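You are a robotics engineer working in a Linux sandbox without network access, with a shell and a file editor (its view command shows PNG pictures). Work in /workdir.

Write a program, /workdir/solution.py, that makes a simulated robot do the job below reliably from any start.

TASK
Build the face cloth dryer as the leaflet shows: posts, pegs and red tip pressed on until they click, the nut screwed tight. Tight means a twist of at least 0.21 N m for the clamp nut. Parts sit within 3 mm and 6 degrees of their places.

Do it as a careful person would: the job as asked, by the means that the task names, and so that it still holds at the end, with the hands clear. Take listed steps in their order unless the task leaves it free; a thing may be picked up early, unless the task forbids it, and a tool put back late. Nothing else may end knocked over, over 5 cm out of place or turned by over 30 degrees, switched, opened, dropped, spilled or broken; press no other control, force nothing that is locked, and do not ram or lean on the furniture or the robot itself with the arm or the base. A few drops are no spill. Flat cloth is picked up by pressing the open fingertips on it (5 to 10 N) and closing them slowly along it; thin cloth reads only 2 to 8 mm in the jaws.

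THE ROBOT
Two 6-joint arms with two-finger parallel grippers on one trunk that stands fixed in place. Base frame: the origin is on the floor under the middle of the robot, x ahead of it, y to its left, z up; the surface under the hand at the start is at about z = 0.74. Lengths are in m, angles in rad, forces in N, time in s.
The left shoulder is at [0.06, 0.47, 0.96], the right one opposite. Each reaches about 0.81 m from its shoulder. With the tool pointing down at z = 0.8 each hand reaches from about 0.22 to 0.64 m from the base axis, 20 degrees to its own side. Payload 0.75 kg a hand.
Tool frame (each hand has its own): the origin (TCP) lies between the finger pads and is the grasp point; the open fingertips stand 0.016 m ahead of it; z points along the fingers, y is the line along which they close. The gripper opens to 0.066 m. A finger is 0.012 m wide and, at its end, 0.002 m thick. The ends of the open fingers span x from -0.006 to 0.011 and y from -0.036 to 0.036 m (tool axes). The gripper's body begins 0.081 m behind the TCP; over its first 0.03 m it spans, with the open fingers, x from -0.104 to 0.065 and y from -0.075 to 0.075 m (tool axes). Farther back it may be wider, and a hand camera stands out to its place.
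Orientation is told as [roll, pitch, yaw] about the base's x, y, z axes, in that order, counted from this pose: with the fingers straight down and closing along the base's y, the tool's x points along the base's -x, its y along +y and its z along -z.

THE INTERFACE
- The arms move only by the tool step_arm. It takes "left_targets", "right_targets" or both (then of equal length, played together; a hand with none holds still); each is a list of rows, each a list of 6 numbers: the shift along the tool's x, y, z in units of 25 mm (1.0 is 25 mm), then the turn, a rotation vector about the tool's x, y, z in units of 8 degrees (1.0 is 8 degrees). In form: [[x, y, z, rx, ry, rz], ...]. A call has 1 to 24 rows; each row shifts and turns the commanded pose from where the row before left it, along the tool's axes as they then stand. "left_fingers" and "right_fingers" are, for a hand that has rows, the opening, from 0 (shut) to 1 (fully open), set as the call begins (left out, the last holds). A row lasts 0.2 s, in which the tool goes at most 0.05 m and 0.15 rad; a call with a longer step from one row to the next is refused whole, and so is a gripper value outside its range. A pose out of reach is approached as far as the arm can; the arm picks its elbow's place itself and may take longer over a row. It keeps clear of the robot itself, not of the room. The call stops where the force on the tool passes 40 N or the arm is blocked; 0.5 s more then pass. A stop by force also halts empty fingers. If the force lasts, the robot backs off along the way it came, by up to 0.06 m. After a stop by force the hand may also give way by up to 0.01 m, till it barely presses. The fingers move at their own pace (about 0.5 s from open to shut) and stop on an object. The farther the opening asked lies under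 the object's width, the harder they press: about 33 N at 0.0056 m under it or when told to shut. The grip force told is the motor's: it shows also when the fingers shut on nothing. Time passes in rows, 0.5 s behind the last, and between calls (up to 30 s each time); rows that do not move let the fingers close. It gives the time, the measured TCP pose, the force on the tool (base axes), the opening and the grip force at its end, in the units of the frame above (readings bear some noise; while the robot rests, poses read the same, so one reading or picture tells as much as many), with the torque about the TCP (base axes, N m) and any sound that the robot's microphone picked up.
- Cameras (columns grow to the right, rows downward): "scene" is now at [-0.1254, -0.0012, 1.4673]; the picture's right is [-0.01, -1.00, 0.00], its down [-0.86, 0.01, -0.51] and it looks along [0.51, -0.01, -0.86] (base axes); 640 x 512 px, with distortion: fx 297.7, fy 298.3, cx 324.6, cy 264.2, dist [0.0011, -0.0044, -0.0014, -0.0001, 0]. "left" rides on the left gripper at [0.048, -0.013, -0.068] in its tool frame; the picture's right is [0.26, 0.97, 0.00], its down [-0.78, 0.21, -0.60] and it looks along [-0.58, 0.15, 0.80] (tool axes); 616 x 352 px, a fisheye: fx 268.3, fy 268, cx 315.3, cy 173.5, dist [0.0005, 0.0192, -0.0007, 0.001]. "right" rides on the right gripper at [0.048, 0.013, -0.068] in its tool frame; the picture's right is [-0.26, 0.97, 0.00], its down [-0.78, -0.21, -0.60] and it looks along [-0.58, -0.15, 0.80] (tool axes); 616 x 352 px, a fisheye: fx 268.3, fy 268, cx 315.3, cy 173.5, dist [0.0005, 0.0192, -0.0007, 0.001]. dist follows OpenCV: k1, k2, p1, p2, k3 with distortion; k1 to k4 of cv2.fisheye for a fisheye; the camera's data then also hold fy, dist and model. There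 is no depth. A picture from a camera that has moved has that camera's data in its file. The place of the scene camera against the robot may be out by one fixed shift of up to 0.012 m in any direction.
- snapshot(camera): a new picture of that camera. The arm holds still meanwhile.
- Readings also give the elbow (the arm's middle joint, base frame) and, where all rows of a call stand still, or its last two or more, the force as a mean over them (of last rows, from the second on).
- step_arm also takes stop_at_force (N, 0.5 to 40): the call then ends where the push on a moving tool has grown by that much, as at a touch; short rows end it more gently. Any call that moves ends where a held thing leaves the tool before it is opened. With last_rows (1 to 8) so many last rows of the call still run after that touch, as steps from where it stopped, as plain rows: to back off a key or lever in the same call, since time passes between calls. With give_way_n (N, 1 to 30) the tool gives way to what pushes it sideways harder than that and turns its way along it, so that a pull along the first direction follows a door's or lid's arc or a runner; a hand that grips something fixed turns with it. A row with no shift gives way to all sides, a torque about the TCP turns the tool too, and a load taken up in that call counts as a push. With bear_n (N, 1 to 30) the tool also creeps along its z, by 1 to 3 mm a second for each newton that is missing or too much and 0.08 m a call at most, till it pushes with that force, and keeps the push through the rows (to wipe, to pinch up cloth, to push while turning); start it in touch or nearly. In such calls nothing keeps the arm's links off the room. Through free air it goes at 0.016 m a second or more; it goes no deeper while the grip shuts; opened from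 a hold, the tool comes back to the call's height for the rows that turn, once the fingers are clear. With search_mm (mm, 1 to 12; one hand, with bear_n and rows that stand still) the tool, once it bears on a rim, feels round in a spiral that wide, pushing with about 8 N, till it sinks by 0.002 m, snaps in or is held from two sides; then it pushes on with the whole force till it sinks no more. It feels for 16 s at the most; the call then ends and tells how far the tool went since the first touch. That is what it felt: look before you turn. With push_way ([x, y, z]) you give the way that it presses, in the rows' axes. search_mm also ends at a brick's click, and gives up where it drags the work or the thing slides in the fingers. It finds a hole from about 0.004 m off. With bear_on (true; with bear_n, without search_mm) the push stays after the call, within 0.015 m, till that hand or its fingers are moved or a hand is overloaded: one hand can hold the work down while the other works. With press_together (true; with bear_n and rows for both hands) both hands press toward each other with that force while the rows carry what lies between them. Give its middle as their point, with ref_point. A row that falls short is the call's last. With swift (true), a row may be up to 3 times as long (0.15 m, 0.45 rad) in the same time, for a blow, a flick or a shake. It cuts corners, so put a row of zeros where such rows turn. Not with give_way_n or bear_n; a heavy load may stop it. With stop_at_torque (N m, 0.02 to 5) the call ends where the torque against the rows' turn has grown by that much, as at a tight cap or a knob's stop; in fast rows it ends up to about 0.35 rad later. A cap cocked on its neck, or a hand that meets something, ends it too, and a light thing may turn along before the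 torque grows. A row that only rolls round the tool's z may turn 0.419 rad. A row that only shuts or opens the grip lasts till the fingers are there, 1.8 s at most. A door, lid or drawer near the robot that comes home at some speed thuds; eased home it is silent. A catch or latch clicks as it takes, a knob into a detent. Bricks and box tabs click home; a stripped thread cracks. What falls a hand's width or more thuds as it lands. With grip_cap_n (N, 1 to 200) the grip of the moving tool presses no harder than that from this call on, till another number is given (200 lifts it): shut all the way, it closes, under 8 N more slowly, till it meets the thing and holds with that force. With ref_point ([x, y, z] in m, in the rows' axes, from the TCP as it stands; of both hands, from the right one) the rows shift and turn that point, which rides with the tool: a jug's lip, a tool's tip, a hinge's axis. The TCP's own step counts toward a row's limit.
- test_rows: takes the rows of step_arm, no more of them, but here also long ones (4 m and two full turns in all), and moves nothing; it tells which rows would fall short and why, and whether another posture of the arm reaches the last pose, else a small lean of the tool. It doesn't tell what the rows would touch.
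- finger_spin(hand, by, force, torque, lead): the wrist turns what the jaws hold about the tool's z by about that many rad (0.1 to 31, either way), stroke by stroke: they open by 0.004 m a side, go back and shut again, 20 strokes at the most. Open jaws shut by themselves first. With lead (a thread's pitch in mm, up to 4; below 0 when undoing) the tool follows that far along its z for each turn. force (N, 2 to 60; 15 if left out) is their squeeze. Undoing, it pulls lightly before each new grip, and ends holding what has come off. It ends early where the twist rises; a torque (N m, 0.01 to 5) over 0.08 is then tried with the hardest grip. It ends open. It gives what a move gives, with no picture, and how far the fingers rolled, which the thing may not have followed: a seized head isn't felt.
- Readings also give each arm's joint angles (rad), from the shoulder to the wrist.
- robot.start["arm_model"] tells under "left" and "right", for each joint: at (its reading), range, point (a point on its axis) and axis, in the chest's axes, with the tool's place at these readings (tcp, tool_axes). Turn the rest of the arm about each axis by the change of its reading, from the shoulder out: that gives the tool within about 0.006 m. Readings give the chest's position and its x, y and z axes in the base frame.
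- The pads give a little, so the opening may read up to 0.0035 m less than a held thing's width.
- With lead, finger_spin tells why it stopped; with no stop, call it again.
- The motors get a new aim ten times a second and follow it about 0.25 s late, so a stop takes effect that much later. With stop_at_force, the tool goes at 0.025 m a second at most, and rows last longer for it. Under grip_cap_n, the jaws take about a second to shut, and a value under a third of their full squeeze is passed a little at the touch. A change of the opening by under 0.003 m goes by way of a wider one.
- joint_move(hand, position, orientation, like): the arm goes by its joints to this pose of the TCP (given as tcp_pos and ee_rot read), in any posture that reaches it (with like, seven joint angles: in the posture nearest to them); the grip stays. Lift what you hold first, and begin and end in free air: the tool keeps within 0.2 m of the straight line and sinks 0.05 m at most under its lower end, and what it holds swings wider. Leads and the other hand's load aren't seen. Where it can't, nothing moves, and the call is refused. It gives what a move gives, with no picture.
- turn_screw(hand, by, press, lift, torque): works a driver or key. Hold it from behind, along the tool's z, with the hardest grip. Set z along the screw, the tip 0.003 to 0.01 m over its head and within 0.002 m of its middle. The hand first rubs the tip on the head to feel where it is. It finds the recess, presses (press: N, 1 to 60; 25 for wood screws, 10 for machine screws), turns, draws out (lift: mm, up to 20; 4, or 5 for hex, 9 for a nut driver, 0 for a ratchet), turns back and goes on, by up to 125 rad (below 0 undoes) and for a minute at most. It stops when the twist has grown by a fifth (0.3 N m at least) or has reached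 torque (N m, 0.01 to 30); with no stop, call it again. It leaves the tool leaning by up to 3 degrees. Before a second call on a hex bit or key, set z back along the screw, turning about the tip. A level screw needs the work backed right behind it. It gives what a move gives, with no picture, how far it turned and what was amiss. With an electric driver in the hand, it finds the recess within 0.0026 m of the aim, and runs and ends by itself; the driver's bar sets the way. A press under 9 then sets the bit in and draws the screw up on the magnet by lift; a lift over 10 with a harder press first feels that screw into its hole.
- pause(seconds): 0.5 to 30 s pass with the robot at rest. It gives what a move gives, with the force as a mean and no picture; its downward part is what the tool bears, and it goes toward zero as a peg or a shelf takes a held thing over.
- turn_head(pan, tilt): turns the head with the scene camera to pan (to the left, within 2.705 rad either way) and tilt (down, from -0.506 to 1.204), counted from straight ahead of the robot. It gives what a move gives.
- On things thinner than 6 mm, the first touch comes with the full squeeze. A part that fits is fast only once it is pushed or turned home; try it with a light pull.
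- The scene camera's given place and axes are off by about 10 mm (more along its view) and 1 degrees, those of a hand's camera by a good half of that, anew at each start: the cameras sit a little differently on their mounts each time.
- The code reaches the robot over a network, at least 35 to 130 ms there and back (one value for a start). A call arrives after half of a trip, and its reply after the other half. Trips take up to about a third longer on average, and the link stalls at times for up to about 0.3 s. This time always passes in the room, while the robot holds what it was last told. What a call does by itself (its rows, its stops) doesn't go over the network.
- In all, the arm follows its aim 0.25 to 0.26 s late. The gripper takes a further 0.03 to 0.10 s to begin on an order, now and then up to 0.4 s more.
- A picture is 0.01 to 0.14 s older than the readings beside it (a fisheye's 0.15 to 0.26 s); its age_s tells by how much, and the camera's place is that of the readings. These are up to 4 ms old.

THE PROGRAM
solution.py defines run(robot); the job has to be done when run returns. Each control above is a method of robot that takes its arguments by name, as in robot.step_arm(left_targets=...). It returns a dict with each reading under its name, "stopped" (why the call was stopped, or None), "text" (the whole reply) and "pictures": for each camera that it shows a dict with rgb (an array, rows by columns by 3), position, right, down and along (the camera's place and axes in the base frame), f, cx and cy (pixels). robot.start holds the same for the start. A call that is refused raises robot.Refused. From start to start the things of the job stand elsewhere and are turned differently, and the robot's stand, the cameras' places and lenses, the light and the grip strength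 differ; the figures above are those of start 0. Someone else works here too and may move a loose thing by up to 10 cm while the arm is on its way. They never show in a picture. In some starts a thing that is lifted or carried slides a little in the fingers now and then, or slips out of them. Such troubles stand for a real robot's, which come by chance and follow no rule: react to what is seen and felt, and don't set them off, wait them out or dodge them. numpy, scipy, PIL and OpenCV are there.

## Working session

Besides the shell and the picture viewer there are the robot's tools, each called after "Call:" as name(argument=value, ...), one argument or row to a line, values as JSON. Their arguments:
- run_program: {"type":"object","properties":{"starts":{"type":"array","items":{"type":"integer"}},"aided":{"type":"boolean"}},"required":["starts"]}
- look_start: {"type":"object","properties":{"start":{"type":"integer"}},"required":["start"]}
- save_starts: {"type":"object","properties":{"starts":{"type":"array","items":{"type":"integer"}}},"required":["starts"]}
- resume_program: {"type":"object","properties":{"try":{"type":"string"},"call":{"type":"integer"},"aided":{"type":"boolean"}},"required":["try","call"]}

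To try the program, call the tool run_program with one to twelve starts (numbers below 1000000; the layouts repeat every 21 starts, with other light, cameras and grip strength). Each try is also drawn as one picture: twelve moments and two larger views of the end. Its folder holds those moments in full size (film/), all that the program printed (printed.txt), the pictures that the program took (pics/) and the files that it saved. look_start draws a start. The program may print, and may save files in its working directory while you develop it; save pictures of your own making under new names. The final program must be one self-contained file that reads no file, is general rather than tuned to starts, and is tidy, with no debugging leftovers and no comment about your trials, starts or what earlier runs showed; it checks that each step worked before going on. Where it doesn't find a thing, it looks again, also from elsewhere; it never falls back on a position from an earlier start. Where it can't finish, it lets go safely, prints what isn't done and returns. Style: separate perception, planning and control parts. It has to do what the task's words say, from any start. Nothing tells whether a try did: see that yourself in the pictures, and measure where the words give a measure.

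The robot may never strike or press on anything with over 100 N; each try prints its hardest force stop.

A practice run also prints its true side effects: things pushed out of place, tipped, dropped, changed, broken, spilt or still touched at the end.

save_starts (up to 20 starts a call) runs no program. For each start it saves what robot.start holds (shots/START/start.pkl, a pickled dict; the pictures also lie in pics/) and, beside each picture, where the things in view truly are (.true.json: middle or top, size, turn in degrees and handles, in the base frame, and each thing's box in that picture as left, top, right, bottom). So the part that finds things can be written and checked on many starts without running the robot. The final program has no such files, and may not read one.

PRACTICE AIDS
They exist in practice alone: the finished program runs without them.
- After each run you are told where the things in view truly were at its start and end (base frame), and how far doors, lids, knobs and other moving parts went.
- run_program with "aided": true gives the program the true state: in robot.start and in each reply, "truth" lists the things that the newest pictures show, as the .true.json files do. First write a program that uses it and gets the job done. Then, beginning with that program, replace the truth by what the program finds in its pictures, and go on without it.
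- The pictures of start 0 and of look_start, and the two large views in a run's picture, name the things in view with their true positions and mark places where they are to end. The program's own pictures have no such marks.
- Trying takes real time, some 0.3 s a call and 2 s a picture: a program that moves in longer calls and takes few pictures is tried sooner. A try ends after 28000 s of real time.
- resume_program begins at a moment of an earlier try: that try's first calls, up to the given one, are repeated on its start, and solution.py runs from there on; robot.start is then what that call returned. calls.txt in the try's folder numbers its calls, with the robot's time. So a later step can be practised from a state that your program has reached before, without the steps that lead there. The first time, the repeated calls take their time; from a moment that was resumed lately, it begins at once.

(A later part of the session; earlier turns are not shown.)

View /workdir/v/scenes0.png

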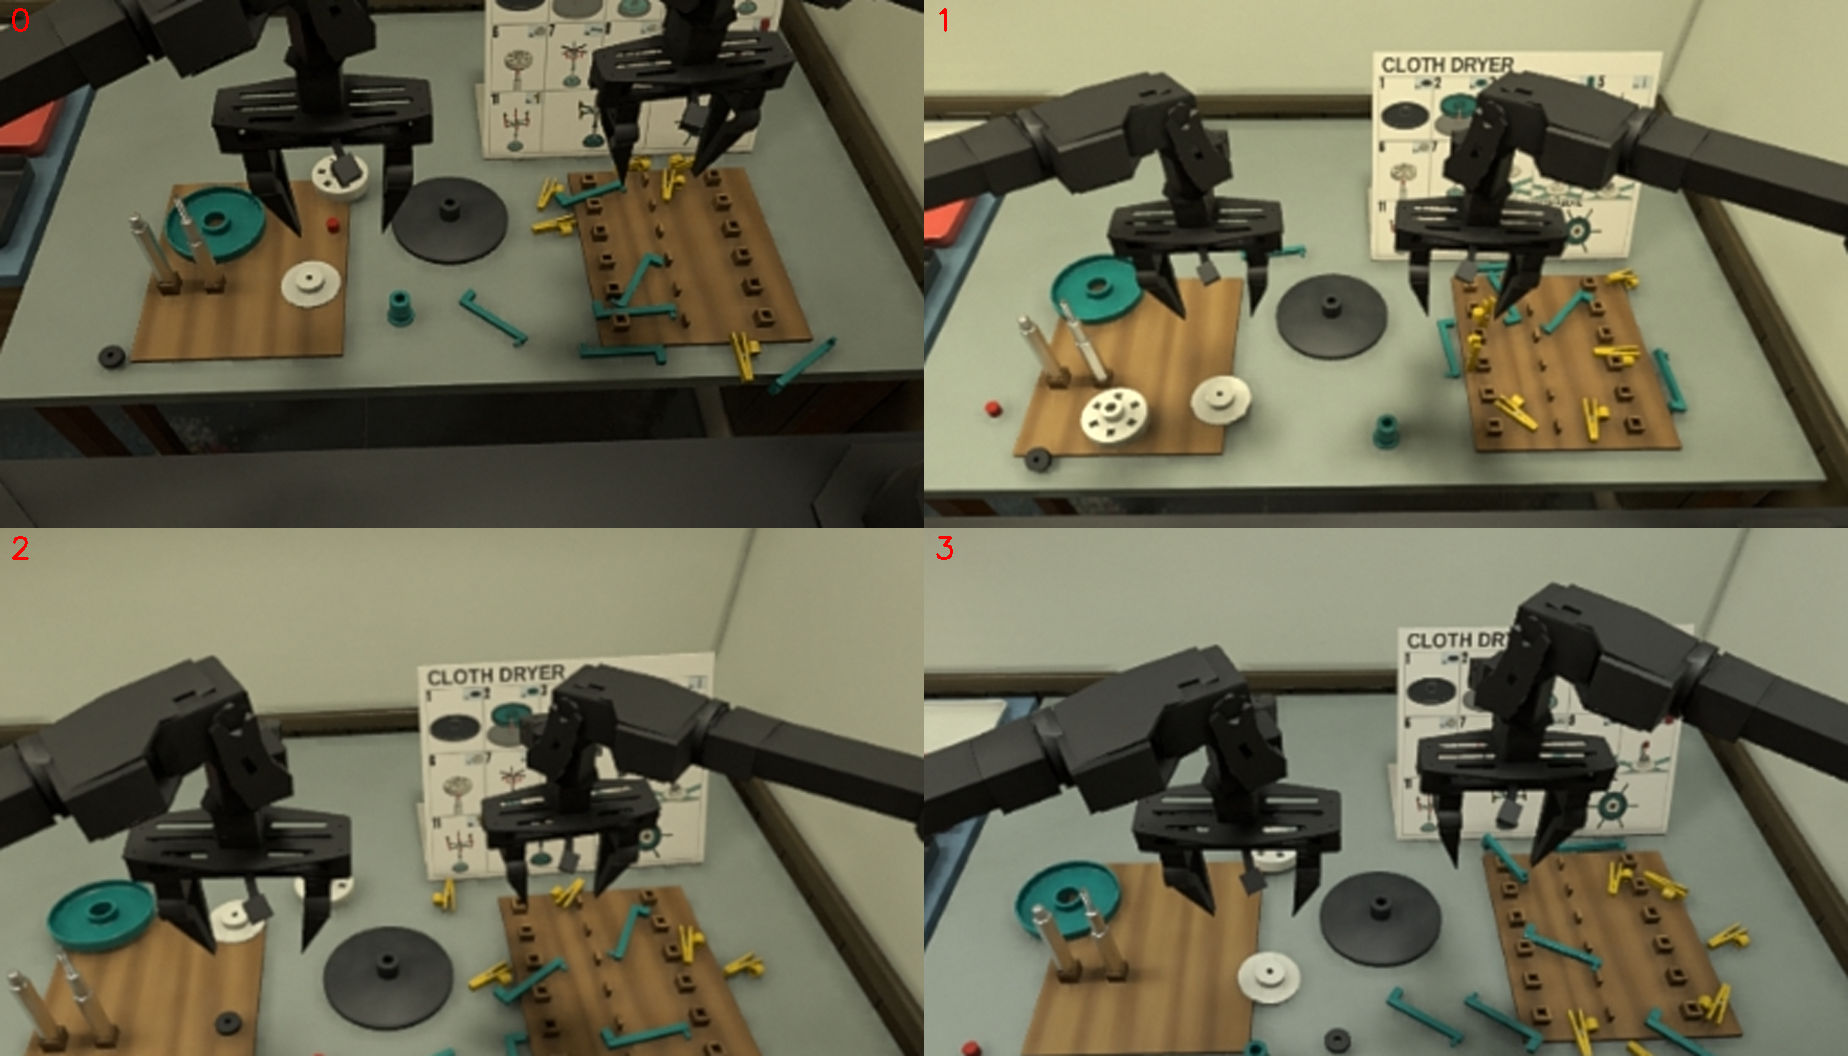

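View /workdir/v/r0.png

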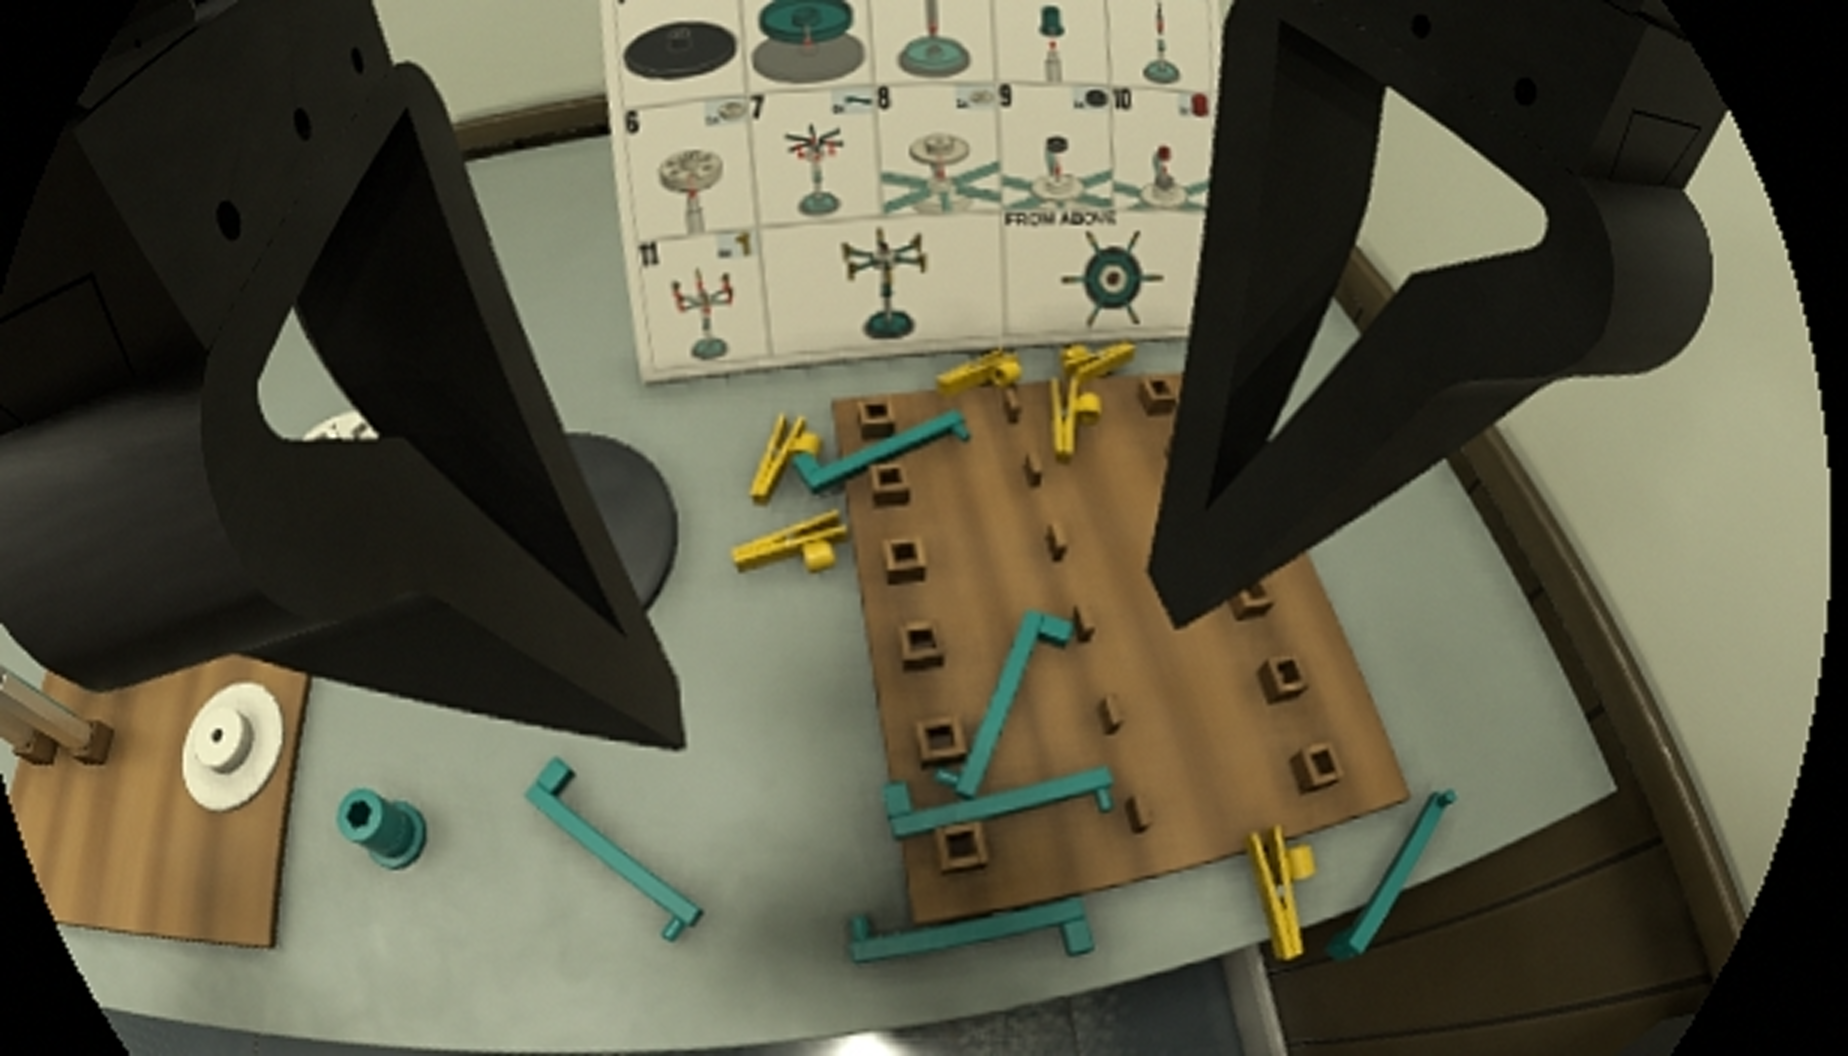

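View /workdir/v/scenes4.png

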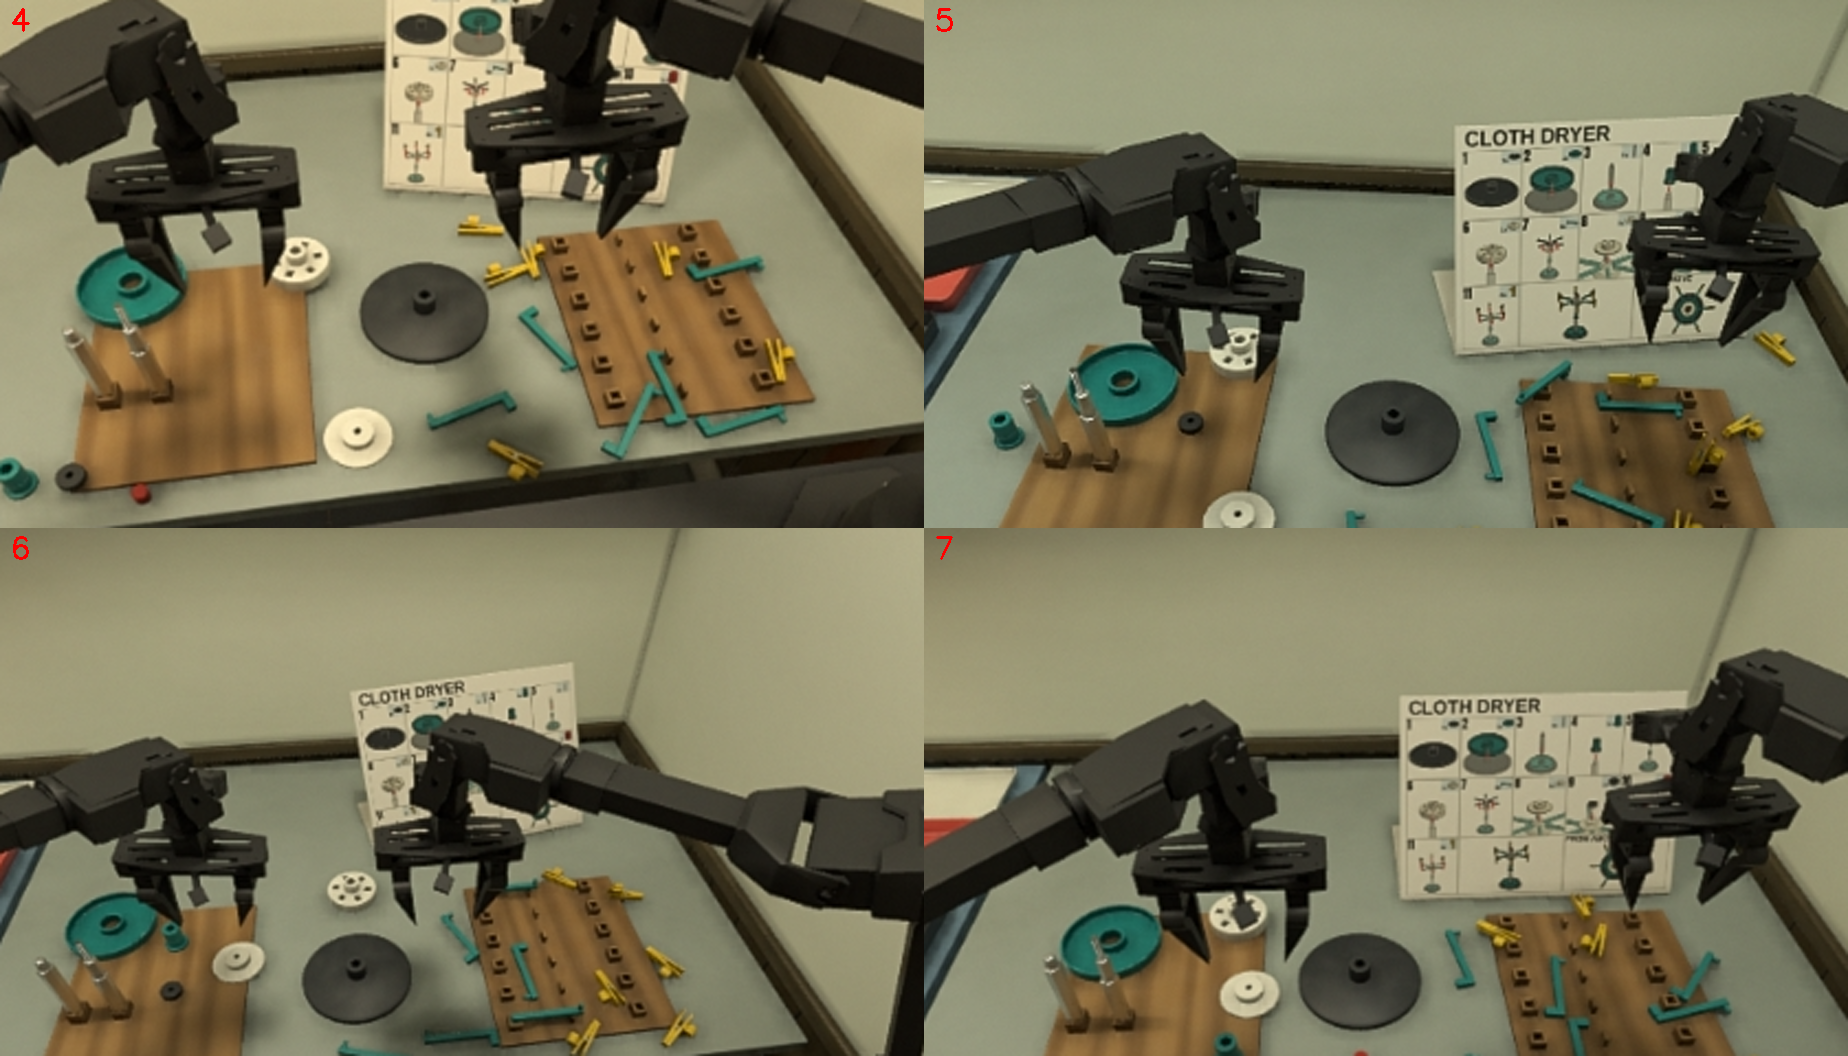

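```bash
cd /workdir; python3 -c "
import json
for s in range(20):
    seen={}
    for c in ['scene','right','left']:
        d=json.load(open(f'shots/{s}/pics/000_{c}.true.json'))
        for t in d['things']:
            seen[(t['name'],tuple(t['centre']))]=t
    print('START',s)
    by={}
    for (n,c),t in sorted(seen.items()):
        by.setdefault(n,[]).append('(%.3f %.3f %.3f y%d t%d)'%(*c,t['yaw'],t['tilt']))
    for n,v in by.items(): print('  ',n,' '.join(v))
"
```

```text
START 0
   arm hub (0.663 0.113 0.766 y81 t0)
   drip dish (0.577 0.288 0.757 y2 t0)
   dryer arm (0.319 -0.477 0.742 y-56 t0) (0.343 -0.253 0.745 y91 t90) (0.403 -0.279 0.753 y-86 t90) (0.404 -0.095 0.745 y-131 t90) (0.451 -0.291 0.753 y148 t90) (0.621 -0.257 0.753 y-68 t90)
   dryer foot (0.587 -0.046 0.758 y-85 t0)
   hanging peg (0.558 -0.197 0.747 y14 t90) (0.625 -0.200 0.747 y67 t90) (0.628 -0.379 0.755 y73 t90)
   hub cover (0.467 0.147 0.756 y58 t0)
   post coupler (0.416 0.026 0.759 y-106 t0)
   short post (0.468 0.335 0.814 y-90 t0)
   threaded post (0.468 0.275 0.829 y-90 t0)
START 1
   arm hub (0.351 0.292 0.766 y-178 t0)
   drip dish (0.590 0.368 0.757 y177 t0)
   dryer arm (0.413 -0.464 0.748 y2 t110) (0.476 -0.164 0.745 y-173 t90) (0.536 -0.345 0.753 y138 t90) (0.569 -0.253 0.753 y16 t90) (0.646 -0.257 0.745 y-85 t90) (0.683 0.106 0.745 y-80 t90)
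   dryer foot (0.544 0.009 0.758 y3 t0)
   hanging peg (0.359 -0.245 0.755 y133 t90) (0.504 -0.207 0.780 y-60 t0) (0.603 -0.450 0.754 y25 t105)
   hub cover (0.385 0.159 0.756 y-133 t0)
   post coupler (0.327 -0.064 0.759 y98 t0)
   short post (0.418 0.385 0.814 y-90 t0)
   threaded post (0.418 0.325 0.829 y-90 t0)
START 2
   arm hub (0.662 0.069 0.758 y69 t0)
   drip dish (0.627 0.374 0.757 y7 t6)
   dryer arm (0.279 -0.270 0.745 y-78 t90) (0.333 -0.158 0.745 y-178 t90) (0.349 -0.036 0.745 y-66 t90) (0.367 -0.320 0.753 y-80 t90) (0.462 -0.198 0.753 y-55 t90) (0.532 -0.345 0.753 y151 t90)
   dryer foot (0.493 -0.015 0.758 y-90 t0)
   hanging peg (0.471 -0.150 0.747 y29 t90) (0.499 -0.423 0.755 y74 t90) (0.617 -0.276 0.755 y-131 t90)
   hub cover (0.603 0.190 0.756 y176 t0)
   post coupler (0.281 0.248 0.759 y131 t0)
   short post (0.418 0.385 0.814 y-90 t0)
   threaded post (0.418 0.325 0.829 y-90 t0)
START 3
   arm hub (0.640 0.087 0.763 y-152 t8)
   drip dish (0.542 0.365 0.757 y140 t0)
   dryer arm (0.298 -0.425 0.751 y-128 t97) (0.336 -0.207 0.750 y50 t85) (0.347 -0.115 0.745 y-125 t90) (0.444 -0.306 0.753 y-119 t90) (0.599 -0.254 0.766 y-156 t0) (0.643 -0.395 0.748 y-81 t70)
   dryer foot (0.512 -0.068 0.758 y-89 t0)
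   hanging peg (0.271 -0.369 0.747 y-51 t90) (0.355 -0.474 0.755 y-125 t90) (0.548 -0.473 0.755 y-40 t90)
   hub cover (0.410 0.080 0.753 y-5 t8)
   post coupler (0.287 0.088 0.759 y-39 t0)
   short post (0.418 0.335 0.814 y-90 t0)
   threaded post (0.418 0.275 0.829 y-90 t0)
START 4
   arm hub (0.604 0.056 0.766 y157 t0)
   drip dish (0.596 0.273 0.757 y-176 t0)
   dryer arm (0.288 -0.450 0.745 y-80 t90) (0.304 -0.319 0.753 y-37 t96) (0.343 -0.371 0.753 y3 t90) (0.345 -0.135 0.745 y107 t90) (0.440 -0.253 0.745 y-154 t90) (0.522 -0.521 0.753 y-79 t90)
   dryer foot (0.510 -0.103 0.758 y-88 t0)
   hanging peg (0.270 -0.167 0.747 y-39 t90) (0.357 -0.528 0.755 y76 t90) (0.545 -0.448 0.755 y82 t90)
   hub cover (0.331 0.000 0.748 y123 t0)
   post coupler (0.322 0.375 0.759 y121 t0)
   short post (0.418 0.285 0.814 y-90 t0)
   threaded post (0.418 0.225 0.829 y-90 t0)
START 5
   arm hub (0.631 0.198 0.766 y-89 t0)
   drip dish (0.563 0.342 0.757 y-91 t0)
   dryer arm (0.314 -0.260 0.753 y173 t90) (0.341 0.024 0.745 y11 t90) (0.417 -0.272 0.753 y66 t90) (0.505 -0.135 0.745 y-169 t90) (0.579 -0.329 0.753 y-89 t90) (0.597 -0.206 0.766 y136 t0)
   dryer foot (0.521 -0.012 0.758 y98 t0)
   hanging peg (0.357 -0.117 0.747 y142 t90) (0.474 -0.379 0.780 y60 t0) (0.547 -0.455 0.752 y35 t102)
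   hub cover (0.369 0.156 0.756 y111 t0)
   post coupler (0.474 0.466 0.759 y-178 t0)
   short post (0.439 0.388 0.814 y-91 t0)
   threaded post (0.438 0.328 0.829 y-91 t0)
START 6
   arm hub (0.636 0.016 0.758 y139 t0)
   drip dish (0.599 0.411 0.757 y-92 t0)
   dryer arm (0.309 0.000 0.745 y73 t90) (0.325 -0.125 0.745 y90 t90) (0.333 -0.252 0.766 y-90 t0) (0.424 -0.244 0.753 y-176 t90) (0.512 -0.153 0.748 y24 t70) (0.593 -0.252 0.766 y-90 t0)
   dryer foot (0.454 0.017 0.758 y-92 t0)
   hanging peg (0.290 -0.441 0.750 y42 t80) (0.412 -0.462 0.750 y-51 t98) (0.623 -0.360 0.753 y138 t90)
   hub cover (0.501 0.201 0.756 y-94 t0)
   post coupler (0.554 0.303 0.767 y29 t0)
   short post (0.427 0.420 0.814 y-91 t0)
   threaded post (0.427 0.360 0.829 y-91 t0)
START 7
   arm hub (0.668 0.140 0.766 y142 t0)
   drip dish (0.625 0.318 0.757 y-115 t0)
   dryer arm (0.369 -0.171 0.745 y7 t90) (0.414 -0.306 0.753 y176 t90) (0.478 -0.467 0.753 y-76 t90) (0.525 -0.300 0.753 y-8 t90) (0.536 -0.495 0.753 y-40 t90) (0.588 -0.177 0.745 y11 t90)
   dryer foot (0.554 -0.036 0.758 y-176 t0)
   hanging peg (0.321 -0.496 0.749 y-80 t99) (0.381 -0.522 0.750 y148 t82) (0.620 -0.234 0.755 y-36 t90)
   hub cover (0.527 0.114 0.756 y91 t0)
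   post coupler (0.424 0.131 0.767 y93 t0)
   short post (0.482 0.332 0.814 y-89 t0)
   threaded post (0.484 0.272 0.829 y-89 t0)
START 8
   arm hub (0.368 0.071 0.763 y77 t7)
   drip dish (0.621 0.237 0.757 y-128 t0)
   dryer arm (0.312 -0.335 0.742 y58 t0) (0.435 -0.306 0.766 y-90 t0) (0.507 -0.522 0.751 y60 t93) (0.538 -0.103 0.745 y-87 t90) (0.616 -0.137 0.751 y85 t90) (0.643 -0.086 0.745 y1 t90)
   dryer foot (0.407 -0.102 0.758 y170 t0)
   hanging peg (0.477 -0.484 0.755 y-130 t90) (0.562 -0.374 0.755 y127 t90) (0.639 -0.512 0.752 y8 t102)
   hub cover (0.477 0.441 0.748 y178 t0)
   post coupler (0.420 0.161 0.767 y-34 t0)
   short post (0.484 0.328 0.814 y-90 t0)
   threaded post (0.484 0.268 0.829 y-90 t0)
START 9
   arm hub (0.592 -0.036 0.766 y142 t0)
   drip dish (0.583 0.141 0.757 y31 t0)
   dryer arm (0.281 -0.648 0.745 y88 t90) (0.332 -0.168 0.745 y83 t90) (0.474 -0.635 0.753 y46 t90) (0.545 -0.463 0.753 y-147 t90) (0.626 -0.233 0.745 y75 t90) (0.629 -0.378 0.745 y110 t90)
   dryer foot (0.492 -0.198 0.758 y-91 t0)
   hanging peg (0.327 -0.345 0.747 y-151 t90) (0.434 -0.536 0.755 y149 t90) (0.603 -0.547 0.755 y78 t90)
   hub cover (0.331 -0.036 0.756 y60 t0)
   post coupler (0.370 -0.276 0.759 y99 t0)
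   short post (0.417 0.171 0.814 y-90 t0)
   threaded post (0.417 0.111 0.829 y-90 t0)
START 10
   arm hub (0.574 0.125 0.766 y-139 t0)
   drip dish (0.663 0.353 0.757 y-11 t0)
   dryer arm (0.403 -0.405 0.753 y25 t86) (0.435 -0.175 0.745 y74 t90) (0.492 -0.509 0.753 y-171 t90) (0.565 -0.197 0.745 y3 t90) (0.649 -0.342 0.753 y-145 t90) (0.725 -0.224 0.745 y-60 t90)
   dryer foot (0.608 -0.055 0.758 y-91 t0)
   hanging peg (0.358 -0.336 0.745 y9 t90) (0.463 -0.332 0.755 y39 t90) (0.703 -0.411 0.755 y-163 t90)
   hub cover (0.446 -0.005 0.748 y-116 t0)
   post coupler (0.397 0.204 0.767 y112 t0)
   short post (0.493 0.349 0.814 y-89 t0)
   threaded post (0.494 0.289 0.829 y-89 t0)
START 11
   arm hub (0.655 0.147 0.766 y-10 t0)
   drip dish (0.624 0.312 0.757 y-100 t0)
   dryer arm (0.410 -0.464 0.753 y113 t90) (0.416 -0.217 0.745 y-171 t90) (0.437 0.010 0.745 y-98 t90) (0.512 -0.310 0.753 y-163 t90) (0.534 -0.589 0.745 y-167 t90) (0.603 -0.214 0.745 y-171 t90)
   dryer foot (0.543 -0.065 0.758 y-90 t0)
   hanging peg (0.340 -0.364 0.751 y-60 t101) (0.380 -0.157 0.747 y87 t90) (0.620 -0.483 0.755 y-4 t90)
   hub cover (0.488 0.140 0.755 y114 t11)
   post coupler (0.409 -0.083 0.759 y-9 t0)
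   short post (0.509 0.378 0.814 y-100 t0)
   threaded post (0.498 0.319 0.829 y-100 t0)
START 12
   arm hub (0.710 0.144 0.766 y-161 t0)
   drip dish (0.690 0.293 0.757 y-175 t0)
   dryer arm (0.376 -0.474 0.748 y-27 t95) (0.424 -0.150 0.745 y-82 t90) (0.431 -0.394 0.753 y-167 t90) (0.537 -0.283 0.766 y88 t0) (0.542 -0.180 0.745 y-6 t90) (0.631 -0.311 0.753 y-20 t90)
   dryer foot (0.585 -0.040 0.758 y-19 t0)
   hanging peg (0.475 -0.213 0.747 y108 t90) (0.507 -0.488 0.755 y-27 t90) (0.756 -0.537 0.747 y170 t90)
   hub cover (0.519 0.148 0.756 y36 t0)
   post coupler (0.407 0.104 0.764 y-102 t20)
   short post (0.526 0.323 0.814 y-88 t0)
   threaded post (0.528 0.263 0.829 y-88 t0)
START 13
   arm hub (0.663 0.040 0.758 y-173 t0)
   drip dish (0.621 0.391 0.757 y-88 t0)
   dryer arm (0.325 -0.267 0.755 y47 t5) (0.354 -0.382 0.753 y-49 t90) (0.362 -0.103 0.745 y-95 t90) (0.362 0.046 0.745 y-86 t90) (0.572 -0.431 0.755 y-94 t14) (0.622 -0.083 0.745 y-94 t90)
   dryer foot (0.495 -0.020 0.758 y-90 t0)
   hanging peg (0.436 -0.227 0.755 y-60 t90) (0.453 -0.157 0.747 y-85 t90) (0.459 -0.468 0.750 y154 t81)
   hub cover (0.490 0.178 0.755 y144 t10)
   post coupler (0.456 0.308 0.767 y142 t0)
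   short post (0.439 0.416 0.814 y-81 t0)
   threaded post (0.449 0.357 0.829 y-81 t0)
START 14
   arm hub (0.610 0.147 0.766 y135 t0)
   drip dish (0.608 0.347 0.757 y133 t0)
   dryer arm (0.288 -0.247 0.748 y-86 t108) (0.369 -0.451 0.753 y-53 t90) (0.505 -0.465 0.751 y-131 t85) (0.554 -0.166 0.745 y-171 t90) (0.563 -0.212 0.766 y-13 t3) (0.589 -0.491 0.745 y25 t90)
   dryer foot (0.521 -0.039 0.758 y164 t0)
   hanging peg (0.349 -0.118 0.747 y121 t90) (0.353 -0.379 0.780 y124 t0) (0.440 -0.245 0.755 y-112 t90)
   hub cover (0.391 0.140 0.755 y-67 t10)
   post coupler (0.339 0.003 0.759 y53 t0)
   short post (0.450 0.381 0.814 y-92 t0)
   threaded post (0.448 0.321 0.829 y-92 t0)
START 15
   arm hub (0.643 0.232 0.766 y-86 t0)
   drip dish (0.619 0.375 0.757 y84 t6)
   dryer arm (0.379 -0.256 0.766 y92 t1) (0.441 -0.266 0.766 y45 t1) (0.470 -0.379 0.753 y177 t90) (0.504 -0.470 0.753 y-4 t90) (0.678 -0.243 0.745 y104 t90) (0.691 -0.379 0.745 y-81 t90)
   dryer foot (0.585 -0.027 0.758 y-80 t0)
   hanging peg (0.412 -0.174 0.747 y141 t90) (0.425 -0.118 0.747 y150 t90) (0.452 -0.334 0.780 y164 t0)
   hub cover (0.351 0.213 0.756 y-69 t12)
   post coupler (0.433 0.043 0.759 y167 t0)
   short post (0.468 0.335 0.814 y-90 t0)
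   threaded post (0.468 0.275 0.829 y-90 t0)
START 16
   arm hub (0.379 0.038 0.758 y-161 t0)
   drip dish (0.681 0.324 0.756 y-30 t6)
   dryer arm (0.465 -0.331 0.753 y64 t90) (0.486 -0.548 0.749 y-106 t89) (0.511 -0.162 0.745 y163 t90) (0.532 -0.534 0.750 y98 t90) (0.563 -0.334 0.759 y-55 t9) (0.687 -0.445 0.748 y-95 t90)
   dryer foot (0.557 -0.021 0.758 y2 t0)
   hanging peg (0.339 -0.355 0.751 y-103 t100) (0.620 -0.222 0.752 y-152 t101) (0.643 -0.322 0.755 y94 t90)
   hub cover (0.503 0.155 0.756 y66 t0)
   post coupler (0.482 0.384 0.764 y-100 t18)
   short post (0.468 0.335 0.814 y-90 t0)
   threaded post (0.468 0.275 0.829 y-90 t0)
START 17
   arm hub (0.703 0.135 0.758 y-70 t0)
   drip dish (0.538 0.387 0.757 y80 t0)
   dryer arm (0.293 -0.220 0.745 y90 t90) (0.354 -0.286 0.753 y102 t90) (0.442 -0.156 0.745 y178 t90) (0.519 -0.348 0.753 y171 t90) (0.528 -0.233 0.753 y5 t90) (0.566 -0.423 0.753 y166 t90)
   dryer foot (0.473 -0.018 0.758 y85 t0)
   hanging peg (0.416 -0.476 0.750 y174 t82) (0.572 -0.346 0.755 y74 t90) (0.635 -0.258 0.751 y129 t99)
   hub cover (0.314 -0.038 0.748 y8 t0)
   post coupler (0.344 0.108 0.759 y92 t0)
   short post (0.418 0.385 0.814 y-90 t0)
   threaded post (0.418 0.325 0.829 y-90 t0)
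START 18
   arm hub (0.420 0.101 0.766 y-59 t0)
   drip dish (0.587 0.272 0.757 y50 t0)
   dryer arm (0.427 -0.384 0.753 y-125 t90) (0.437 -0.565 0.745 y9 t90) (0.475 -0.287 0.753 y-109 t90) (0.510 -0.483 0.753 y-64 t90) (0.528 -0.248 0.750 y74 t88) (0.541 -0.352 0.766 y-90 t0)
   dryer foot (0.362 -0.101 0.758 y121 t0)
   hanging peg (0.432 -0.222 0.747 y-115 t90) (0.451 -0.499 0.780 y-63 t0) (0.474 -0.425 0.755 y95 t90)
   hub cover (0.609 -0.096 0.748 y134 t0)
   post coupler (0.263 0.070 0.759 y163 t0)
   short post (0.418 0.285 0.814 y-90 t0)
   threaded post (0.418 0.225 0.829 y-90 t0)
START 19
   arm hub (0.702 0.145 0.765 y-80 t11)
   drip dish (0.711 0.346 0.757 y117 t0)
   dryer arm (0.390 -0.256 0.748 y92 t90) (0.485 -0.252 0.766 y-90 t0) (0.528 -0.353 0.753 y-163 t90) (0.531 -0.164 0.751 y-43 t90) (0.569 -0.085 0.757 y55 t90) (0.641 -0.252 0.766 y-90 t0)
   dryer foot (0.593 -0.015 0.758 y-90 t0)
   hanging peg (0.466 -0.423 0.755 y-84 t90) (0.518 -0.285 0.755 y147 t90) (0.713 -0.329 0.755 y-167 t90)
   hub cover (0.415 0.252 0.756 y-139 t0)
   post coupler (0.455 0.072 0.759 y-171 t0)
   short post (0.518 0.385 0.814 y-90 t0)
   threaded post (0.518 0.325 0.829 y-90 t0)
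```

```bash
cd /workdir; cat > solution.py <<'EOF'
import numpy as np, os, sys, time, json
from scipy.spatial.transform import Rotation as Rot
R0=np.diag([-1.,1,-1])
def pose(r,h):
    return np.array(r[h+'_tcp_pos']), Rot.from_euler('xyz',r[h+'_ee_rot']).as_matrix()@R0
def rpy(a): return Rot.from_euler('xyz',a).as_matrix()@R0
def rows_to(p,R,p1,R1,n=None,step=0.04,ang=0.13):
    rv=Rot.from_matrix(R.T@R1).as_rotvec()
    if n is None: n=max(1,int(np.ceil(max(np.linalg.norm(p1-p)/step,np.linalg.norm(rv)/ang))))
    rows=[];Rc=R
    for i in range(n):
        d=Rc.T@(p1-p)/n
        rows.append(list(d/0.025)+list(np.degrees(rv/n)/8))
        Rc=Rc@Rot.from_rotvec(rv/n).as_matrix()
    return rows
def run(robot):
    print(os.getcwd(), os.listdir('.'), os.path.exists('/workdir/shots'), os.cpu_count())
    print([a for a in dir(robot) if not a.startswith('_')])
    r=robot.start
    print(r.keys())
    print(r.get('truth'))
    cmd={h:pose(r,h) for h in ('left','right')}
    def go(h,p,R):
        rows=rows_to(*cmd[h],np.array(p),R)
        for i in range(0,len(rows),24):
            r=robot.step_arm(**{h+'_targets':rows[i:i+24]})
        cmd[h]=(np.array(p),R)
        q,Q=pose(r,h)
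        print(h,'err',np.round((q-p)*1000,1),np.round(np.degrees(Rot.from_matrix(Q@R.T).as_rotvec()),2),r['stopped'],r['time'],r[h+'_force'],list(r['pictures']))
        return r
    r=go('left',[0.3,0.3,1.05],rpy([0,0,0]))
    print(r['text']); print(r.keys())
    for y,z in [(-0.2,1.0),(-0.28,1.0),(-0.36,1.0),(-0.36,0.92),(-0.28,0.92),(-0.2,0.92),(-0.2,0.86),(-0.3,0.86),(-0.38,0.86)]:
        r=go('right',[0.66+(z-0.86)*0.25,y,z],rpy([0,-0.6,0]))
        r=robot.snapshot(camera='right')
    print(r['text']); print(r.get('truth'))
    r=go('right',[0.3,-0.45,1.05],rpy([0,0,0]))
    r=robot.snapshot(camera='scene')
EOF
```

```text
(no output)
```

Call:
run_program(
  starts=[0],
  aided=true,
)

```text
start 0: the program ran to its end; ended at 18 s after 21 calls; force stops 0; side effects: none; picture: runs/003_start0/film.png
truly, at the start (base frame, m): dryer foot middle [0.587, -0.046, 0.758], turned -85.0 degrees; drip dish middle [0.577, 0.288, 0.757], turned 2.0 degrees; arm hub middle [0.663, 0.113, 0.766], turned 81.0 degrees; dryer arm middle [0.403, -0.279, 0.753], turned -86.0 degrees; dryer arm middle [0.343, -0.253, 0.745], turned 91.0 degrees; dryer arm middle [0.451, -0.291, 0.753], turned 148.0 degrees; dryer arm middle [0.319, -0.477, 0.742], turned -56.0 degrees; dryer arm middle [0.621, -0.257, 0.753], turned -68.0 degrees; dryer arm middle [0.404, -0.095, 0.745], turned -131.0 degrees; hub cover middle [0.467, 0.147, 0.756], turned 58.0 degrees; short post middle [0.468, 0.335, 0.814], turned -90.0 degrees; post coupler middle [0.416, 0.026, 0.759], turned -106.0 degrees; threaded post middle [0.468, 0.275, 0.829], turned -90.0 degrees; hanging peg middle [0.628, -0.379, 0.755], turned 73.0 degrees; hanging peg middle [0.558, -0.197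, 0.747], turned 14.0 degrees; hanging peg middle [0.625, -0.2, 0.747], turned 67.0 degrees
truly, at the end (base frame, m): dryer foot middle [0.587, -0.046, 0.758], turned -85.0 degrees; drip dish middle [0.577, 0.288, 0.757], turned 2.0 degrees; arm hub middle [0.663, 0.113, 0.766], turned 81.0 degrees; dryer arm middle [0.403, -0.279, 0.753], turned -86.0 degrees; dryer arm middle [0.343, -0.253, 0.745], turned 91.0 degrees; dryer arm middle [0.451, -0.291, 0.753], turned 148.0 degrees; dryer arm middle [0.319, -0.477, 0.742], turned -56.0 degrees; dryer arm middle [0.621, -0.257, 0.753], turned -68.0 degrees; dryer arm middle [0.404, -0.095, 0.745], turned -131.0 degrees; hub cover middle [0.467, 0.147, 0.756], turned 58.0 degrees; short post middle [0.468, 0.335, 0.814], turned -90.0 degrees; post coupler middle [0.416, 0.026, 0.759], turned -106.0 degrees; threaded post middle [0.468, 0.275, 0.829], turned -90.0 degrees; hanging peg middle [0.628, -0.379, 0.755], turned 73.0 degrees; hanging peg middle [0.558, -0.197, 0.747], turned 14.0 degrees; hanging peg middle [0.625, -0.2, 0.747], turned 67.0 degrees
7 -11.3] [-0.13  5.1  -0.38] None 13.6 [13.7, 5.0, -3.8] []
right err [-46.6  -2.5  -8.8] [ 0.3  5.1 -0.1] None 15.0 [12.3, 3.9, -4.4] []
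taken
[{'name': 'dryer foot', 'centre': [0.587, -0.046, 0.758], 'size': [0.17, 0.17, 0.036], 'yaw': -85.0, 'tilt': 0, 'foot_top_z': [0.74, 0.776]}, {'name': 'drip dish', 'centre': [0.577, 0.288, 0.757], 'size': [0.14, 0.14, 0.018], 'yaw': 2.0, 'tilt': 0, 'foot_top_z': [0.748, 0.766]}, {'name': 'arm hub', 'centre': [0.663, 0.113, 0.766], 'size': [0.084, 0.084, 0.036], 'yaw': 81.0, 'tilt': 0, 'foot_top_z': [0.748, 0.784]}, {'name': 'dryer arm', 'centre': [0.403, -0.279, 0.753], 'size': [0.106, 0.01, 0.037], 'yaw': -86.0, 'tilt': 90, 'foot_top_z': [0.748, 0.758]}, {'name': 'dryer arm', 'centre': [0.343, -0.253, 0.745], 'size': [0.106, 0.01, 0.037], 'yaw': 91.0, 'tilt': 90, 'foot_top_z': [0.74, 0.75]}, {'name': 'dryer arm', 'centre': [0.451, -0.291, 0.753], 'size': [0.106, 0.01, 0.037], 'yaw': 148.0, 'tilt': 90, 'foot_top_z': [0.748, 0.758]}, {'name': 'dryer arm', 'centre': [0.319, -0.477, 0.742], 'size': [0.106, 0.01, 0.037], 'yaw': -56.0, 'tilt': 0, 'foot_top_z': [0.724, 0.761]}, {'name': 'dryer arm', 'centre': [0.621, -0.257, 0.753], 'size': [0.106, 0.01, 0.037], 'yaw': -68.0, 'tilt': 90, 'foot_top_z': [0.748, 0.758]}, {'name': 'dryer arm', 'centre': [0.404, -0.095, 0.745], 'size': [0.106, 0.01, 0.037], 'yaw': -131.0, 'tilt': 90, 'foot_top_z': [0.74, 0.75]}, {'name': 'hub cover', 'centre': [0.467, 0.147, 0.756], 'size': [0.08, 0.08, 0.016], 'yaw': 58.0, 'tilt': 0, 'foot_top_z': [0.748, 0.764]}, {'name': 'short post', 'centre': [0.468, 0.335, 0.814], 'size': [0.019, 0.022, 0.133], 'yaw': -90.0, 'tilt': 0, 'foot_top_z': [0.748, 0.881]}, {'name': 'post coupler', 'centre': [0.416, 0.026, 0.759], 'size': [0.036, 0.036, 0.038], 'yaw': -106.0, 'tilt': 0, 'foot_top_z': [0.74, 0.778]}, {'name': 'threaded post', 'centre': [0.468, 0.275, 0.829], 'size': [0.019, 0.022, 0.162], 'yaw':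 -90.0, 'tilt': 0, 'foot_top_z': [0.748, 0.91]}, {'name': 'hanging peg', 'centre': [0.628, -0.379, 0.755], 'size': [0.031, 0.015, 0.064], 'yaw': 73.0, 'tilt': 90, 'foot_top_z': [0.746, 0.764]}, {'name': 'hanging peg', 'centre': [0.558, -0.197, 0.747], 'size': [0.031, 0.015, 0.064], 'yaw': 14.0, 'tilt': 90, 'foot_top_z': [0.738, 0.756]}, {'name': 'hanging peg', 'centre': [0.625, -0.2, 0.747], 'size': [0.031, 0.015, 0.064], 'yaw': 67.0, 'tilt': 90, 'foot_top_z': [0.738, 0.756]}]
right err [-30.7  -1.7  23.2] [ 0.4   3.67 -0.13] None 18.0 [3.7, 0.6, 1.3] []
```

```bash
cd /workdir; ls -R runs/003_start0; cut -c1-400 runs/003_start0/printed.txt; cat runs/003_start0/calls.txt | cut -c1-200
```

```text
runs/003_start0:
calls.txt
film
film.png
pics
printed.txt
solution.py

runs/003_start0/film:
00_0s.png
01_0s.png
02_6s.png
03_6s.png
04_11s.png
05_11s.png
06_18s.png
07_18s.png
08_18s.png
09_18s.png
10_18s.png
11_18s.png

runs/003_start0/pics:
000_left.json
000_left.png
000_right.json
000_right.png
000_scene.json
000_scene.png
003_right.json
003_right.png
006_right.json
006_right.png
008_right.json
008_right.png
010_right.json
010_right.png
012_right.json
012_right.png
015_right.json
015_right.png
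017_right.json
017_right.png
019_right.json
019_right.png
021_right.json
021_right.png
024_scene.json
024_scene.png
/workdir/runs/003_start0 ['.link', 'solution.py', 'printed.txt', 'pics'] True 2
['Refused', 'start']
dict_keys(['stopped', 'text', 'time', 'left_tcp_pos', 'left_ee_rot', 'left_force', 'left_wrist_torque', 'left_opening', 'left_grasp_force', 'left_joint angles', 'left_elbow', 'right_tcp_pos', 'right_ee_rot', 'right_force', 'right_wrist_torque', 'right_opening', 'right_grasp_force', 'right_joint angles', 'right_elbow', 'chest position', 'chest axes', 'head pan, tilt', 'truth', 'pictures', 'arm_mode
[{'name': 'dryer foot', 'centre': [0.587, -0.046, 0.758], 'size': [0.17, 0.17, 0.036], 'yaw': -85.0, 'tilt': 0, 'foot_top_z': [0.74, 0.776]}, {'name': 'drip dish', 'centre': [0.577, 0.288, 0.757], 'size': [0.14, 0.14, 0.018], 'yaw': 2.0, 'tilt': 0, 'foot_top_z': [0.748, 0.766]}, {'name': 'arm hub', 'centre': [0.663, 0.113, 0.766], 'size': [0.084, 0.084, 0.036], 'yaw': 81.0, 'tilt': 0, 'foot_top_z'
left err [1.3 2.3 0. ] [-0.    0.63  0.17] None 2.0 [6.6, -3.7, 2.2] []
time: 2.0
left_tcp_pos: [0.3013, 0.3023, 1.05]
left_ee_rot: [0.0, 0.011, 0.003]
left_force: [6.6, -3.7, 2.2]
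left_wrist_torque: [0.18, 0.12, -0.02]
left_opening: 0.0661
left_grasp_force: 0.0
left_joint angles: [0.604, -0.209, 0.0, 1.833, 0.007, 1.525, 0.606]
left_elbow: [0.0578, 0.4732, 1.2677]
right_tcp_pos: [0.3555, -0.2185, 1.036]
right_ee_rot: [-0.011, 0.009, -0.001]
right_force: [-1.6, -2.5, -1.6]
right_wrist_torque: [0.17, -0.02, 0.04]
right_opening: 0.0661
right_grasp_force: 0.1
right_joint angles: [0.707, 0.106, 0.0, 1.518, -0.002, 1.529, 0.707]
right_elbow: [0.1298, -0.4118, 1.252]
left joints allow a turn about the tool's z of: [3.665, -2.443]
chest position: [0.0001, -0.0001, 0.96]
chest axes: [[1.0, 0.0, 0.0], [0.0, 1.0, 0.0], [0.0, 0.0, 1.0]]
head pan, tilt: [-0.014, 1.031]
dict_keys(['stopped', 'text', 'time', 'left_tcp_pos', 'left_ee_rot', 'left_force', 'left_wrist_torque', 'left_opening', 'left_grasp_force', 'left_joint angles', 'left_elbow', 'right_tcp_pos', 'right_ee_rot', 'right_force', 'right_wrist_torque', 'right_opening', 'right_grasp_force', 'right_joint angles', 'right_elbow', "left joints allow a turn about the tool's z of", 'chest position', 'chest axes'
right err [-37.   -0.2  -0.1] [0.   4.47 0.  ] None 4.5 [-6.3, -2.9, 0.2] []
right err [-34.4  -2.3 -10.8] [-0.43  5.1  -0.5 ] None 5.9 [20.3, 7.5, 3.9] []
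right err [-36.9  -7.   -9.8] [-0.12  5.27 -0.66] None 7.1 [17.2, 4.0, 1.6] []
right err [-40.5  -2.2  -7.8] [ 0.46  5.21 -0.13] None 8.5 [13.9, 2.6, -1.3] []
right err [-45.5  -0.6   1.6] [0.58 4.18 0.37] None 9.7 [-10.9, -4.0, -0.2] []
right err [-42.1  -2.2  -1. ] [0.34 4.18 0.27] None 11.1 [-14.0, -8.6, -1.6] []
right err [-44.8  -3.1  -0.1] [ 0.26  4.3  -0.25] None 12.2 [6.6, 3.9, 0.2] []
right err [-43.3  -1.7 -11.3] [-0.13  5.1  -0.38] None 13.6 [13.7, 5.0, -3.8] []
right err [-46.6  -2.5  -8.8] [ 0.3  5.1 -0.1] None 15.0 [12.3, 3.9, -4.4] []
taken
[{'name': 'dryer foot', 'centre': [0.587, -0.046, 0.758], 'size': [0.17, 0.17, 0.036], 'yaw': -85.0, 'tilt': 0, 'foot_top_z': [0.74, 0.776]}, {'name': 'drip dish', 'centre': [0.577, 0.288, 0.757], 'size': [0.14, 0.14, 0.018], 'yaw': 2.0, 'tilt': 0, 'foot_top_z': [0.748, 0.766]}, {'name': 'arm hub', 'centre': [0.663, 0.113, 0.766], 'size': [0.084, 0.084, 0.036], 'yaw': 81.0, 'tilt': 0, 'foot_top_z'
right err [-30.7  -1.7  23.2] [ 0.4   3.67 -0.13] None 18.0 [3.7, 0.6, 1.3] []
1 2.0 s step_arm
2 4.5 s step_arm
3 4.7 s snapshot
4 5.9 s step_arm
5 6.0 s snapshot
6 7.1 s step_arm
7 7.2 s snapshot
8 8.5 s step_arm
9 8.6 s snapshot
10 9.7 s step_arm
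11 9.8 s snapshot
12 11.1 s step_arm
13 11.2 s snapshot
14 12.2 s step_arm
15 12.4 s snapshot
16 13.6 s step_arm
17 13.8 s snapshot
18 15.0 s step_arm
19 15.1 s snapshot
20 18.0 s step_arm
21 18.1 s snapshot
```

View /workdir/runs/003_start0/film.png

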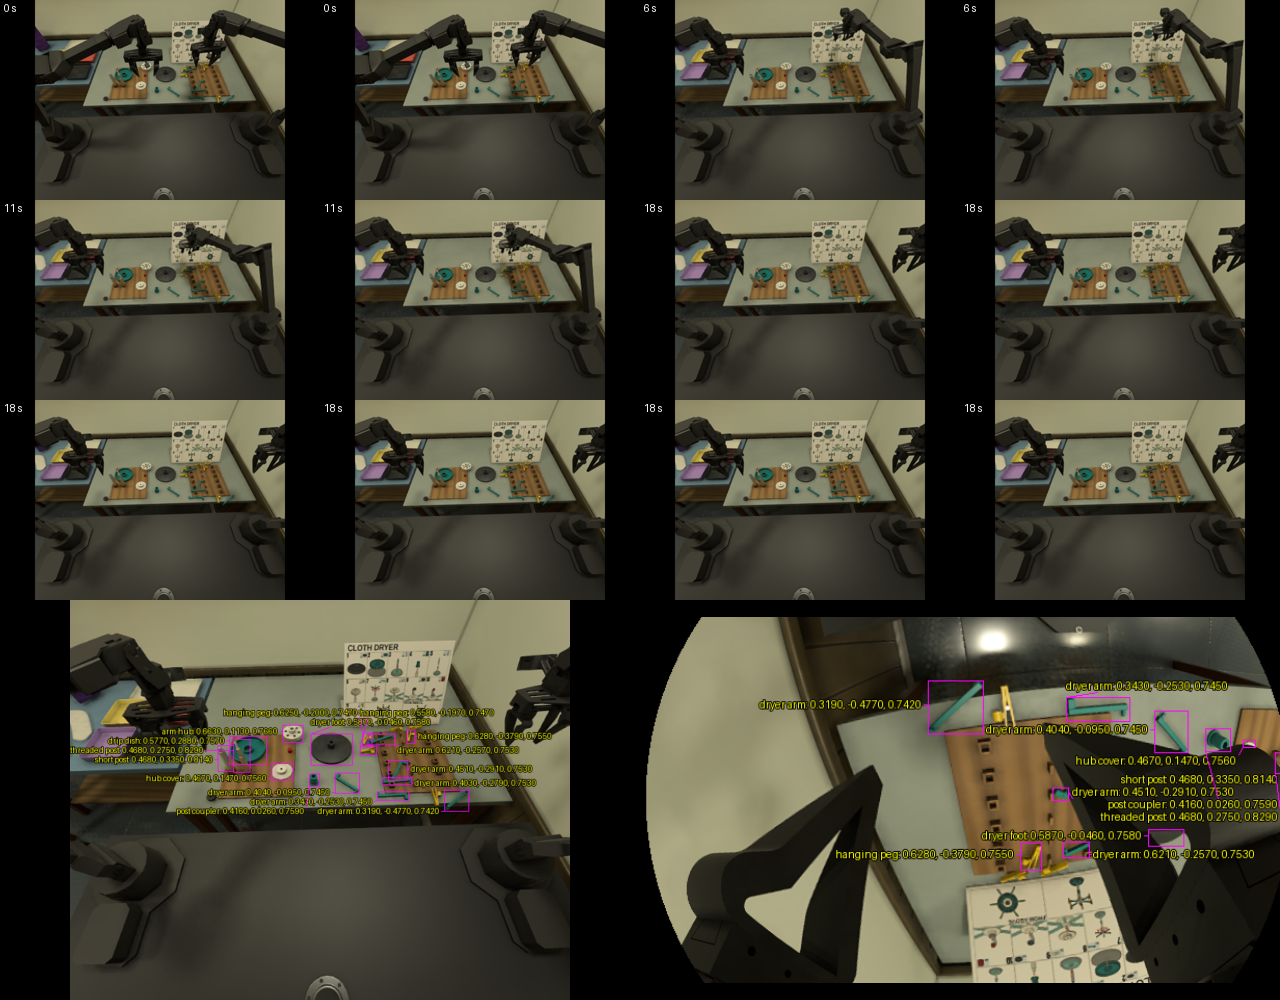

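```bash
cd /workdir; python3 -c "
import cv2, numpy as np, glob
fs=sorted(glob.glob('runs/003_start0/pics/0*_right.png'))[1:]
t=[cv2.rotate(cv2.imread(f),cv2.ROTATE_180) for f in fs]
cv2.imwrite('v/a.png',np.vstack([np.hstack(t[i:i+3]) for i in (0,3,6)]))
"
```

```text
(no output)
```

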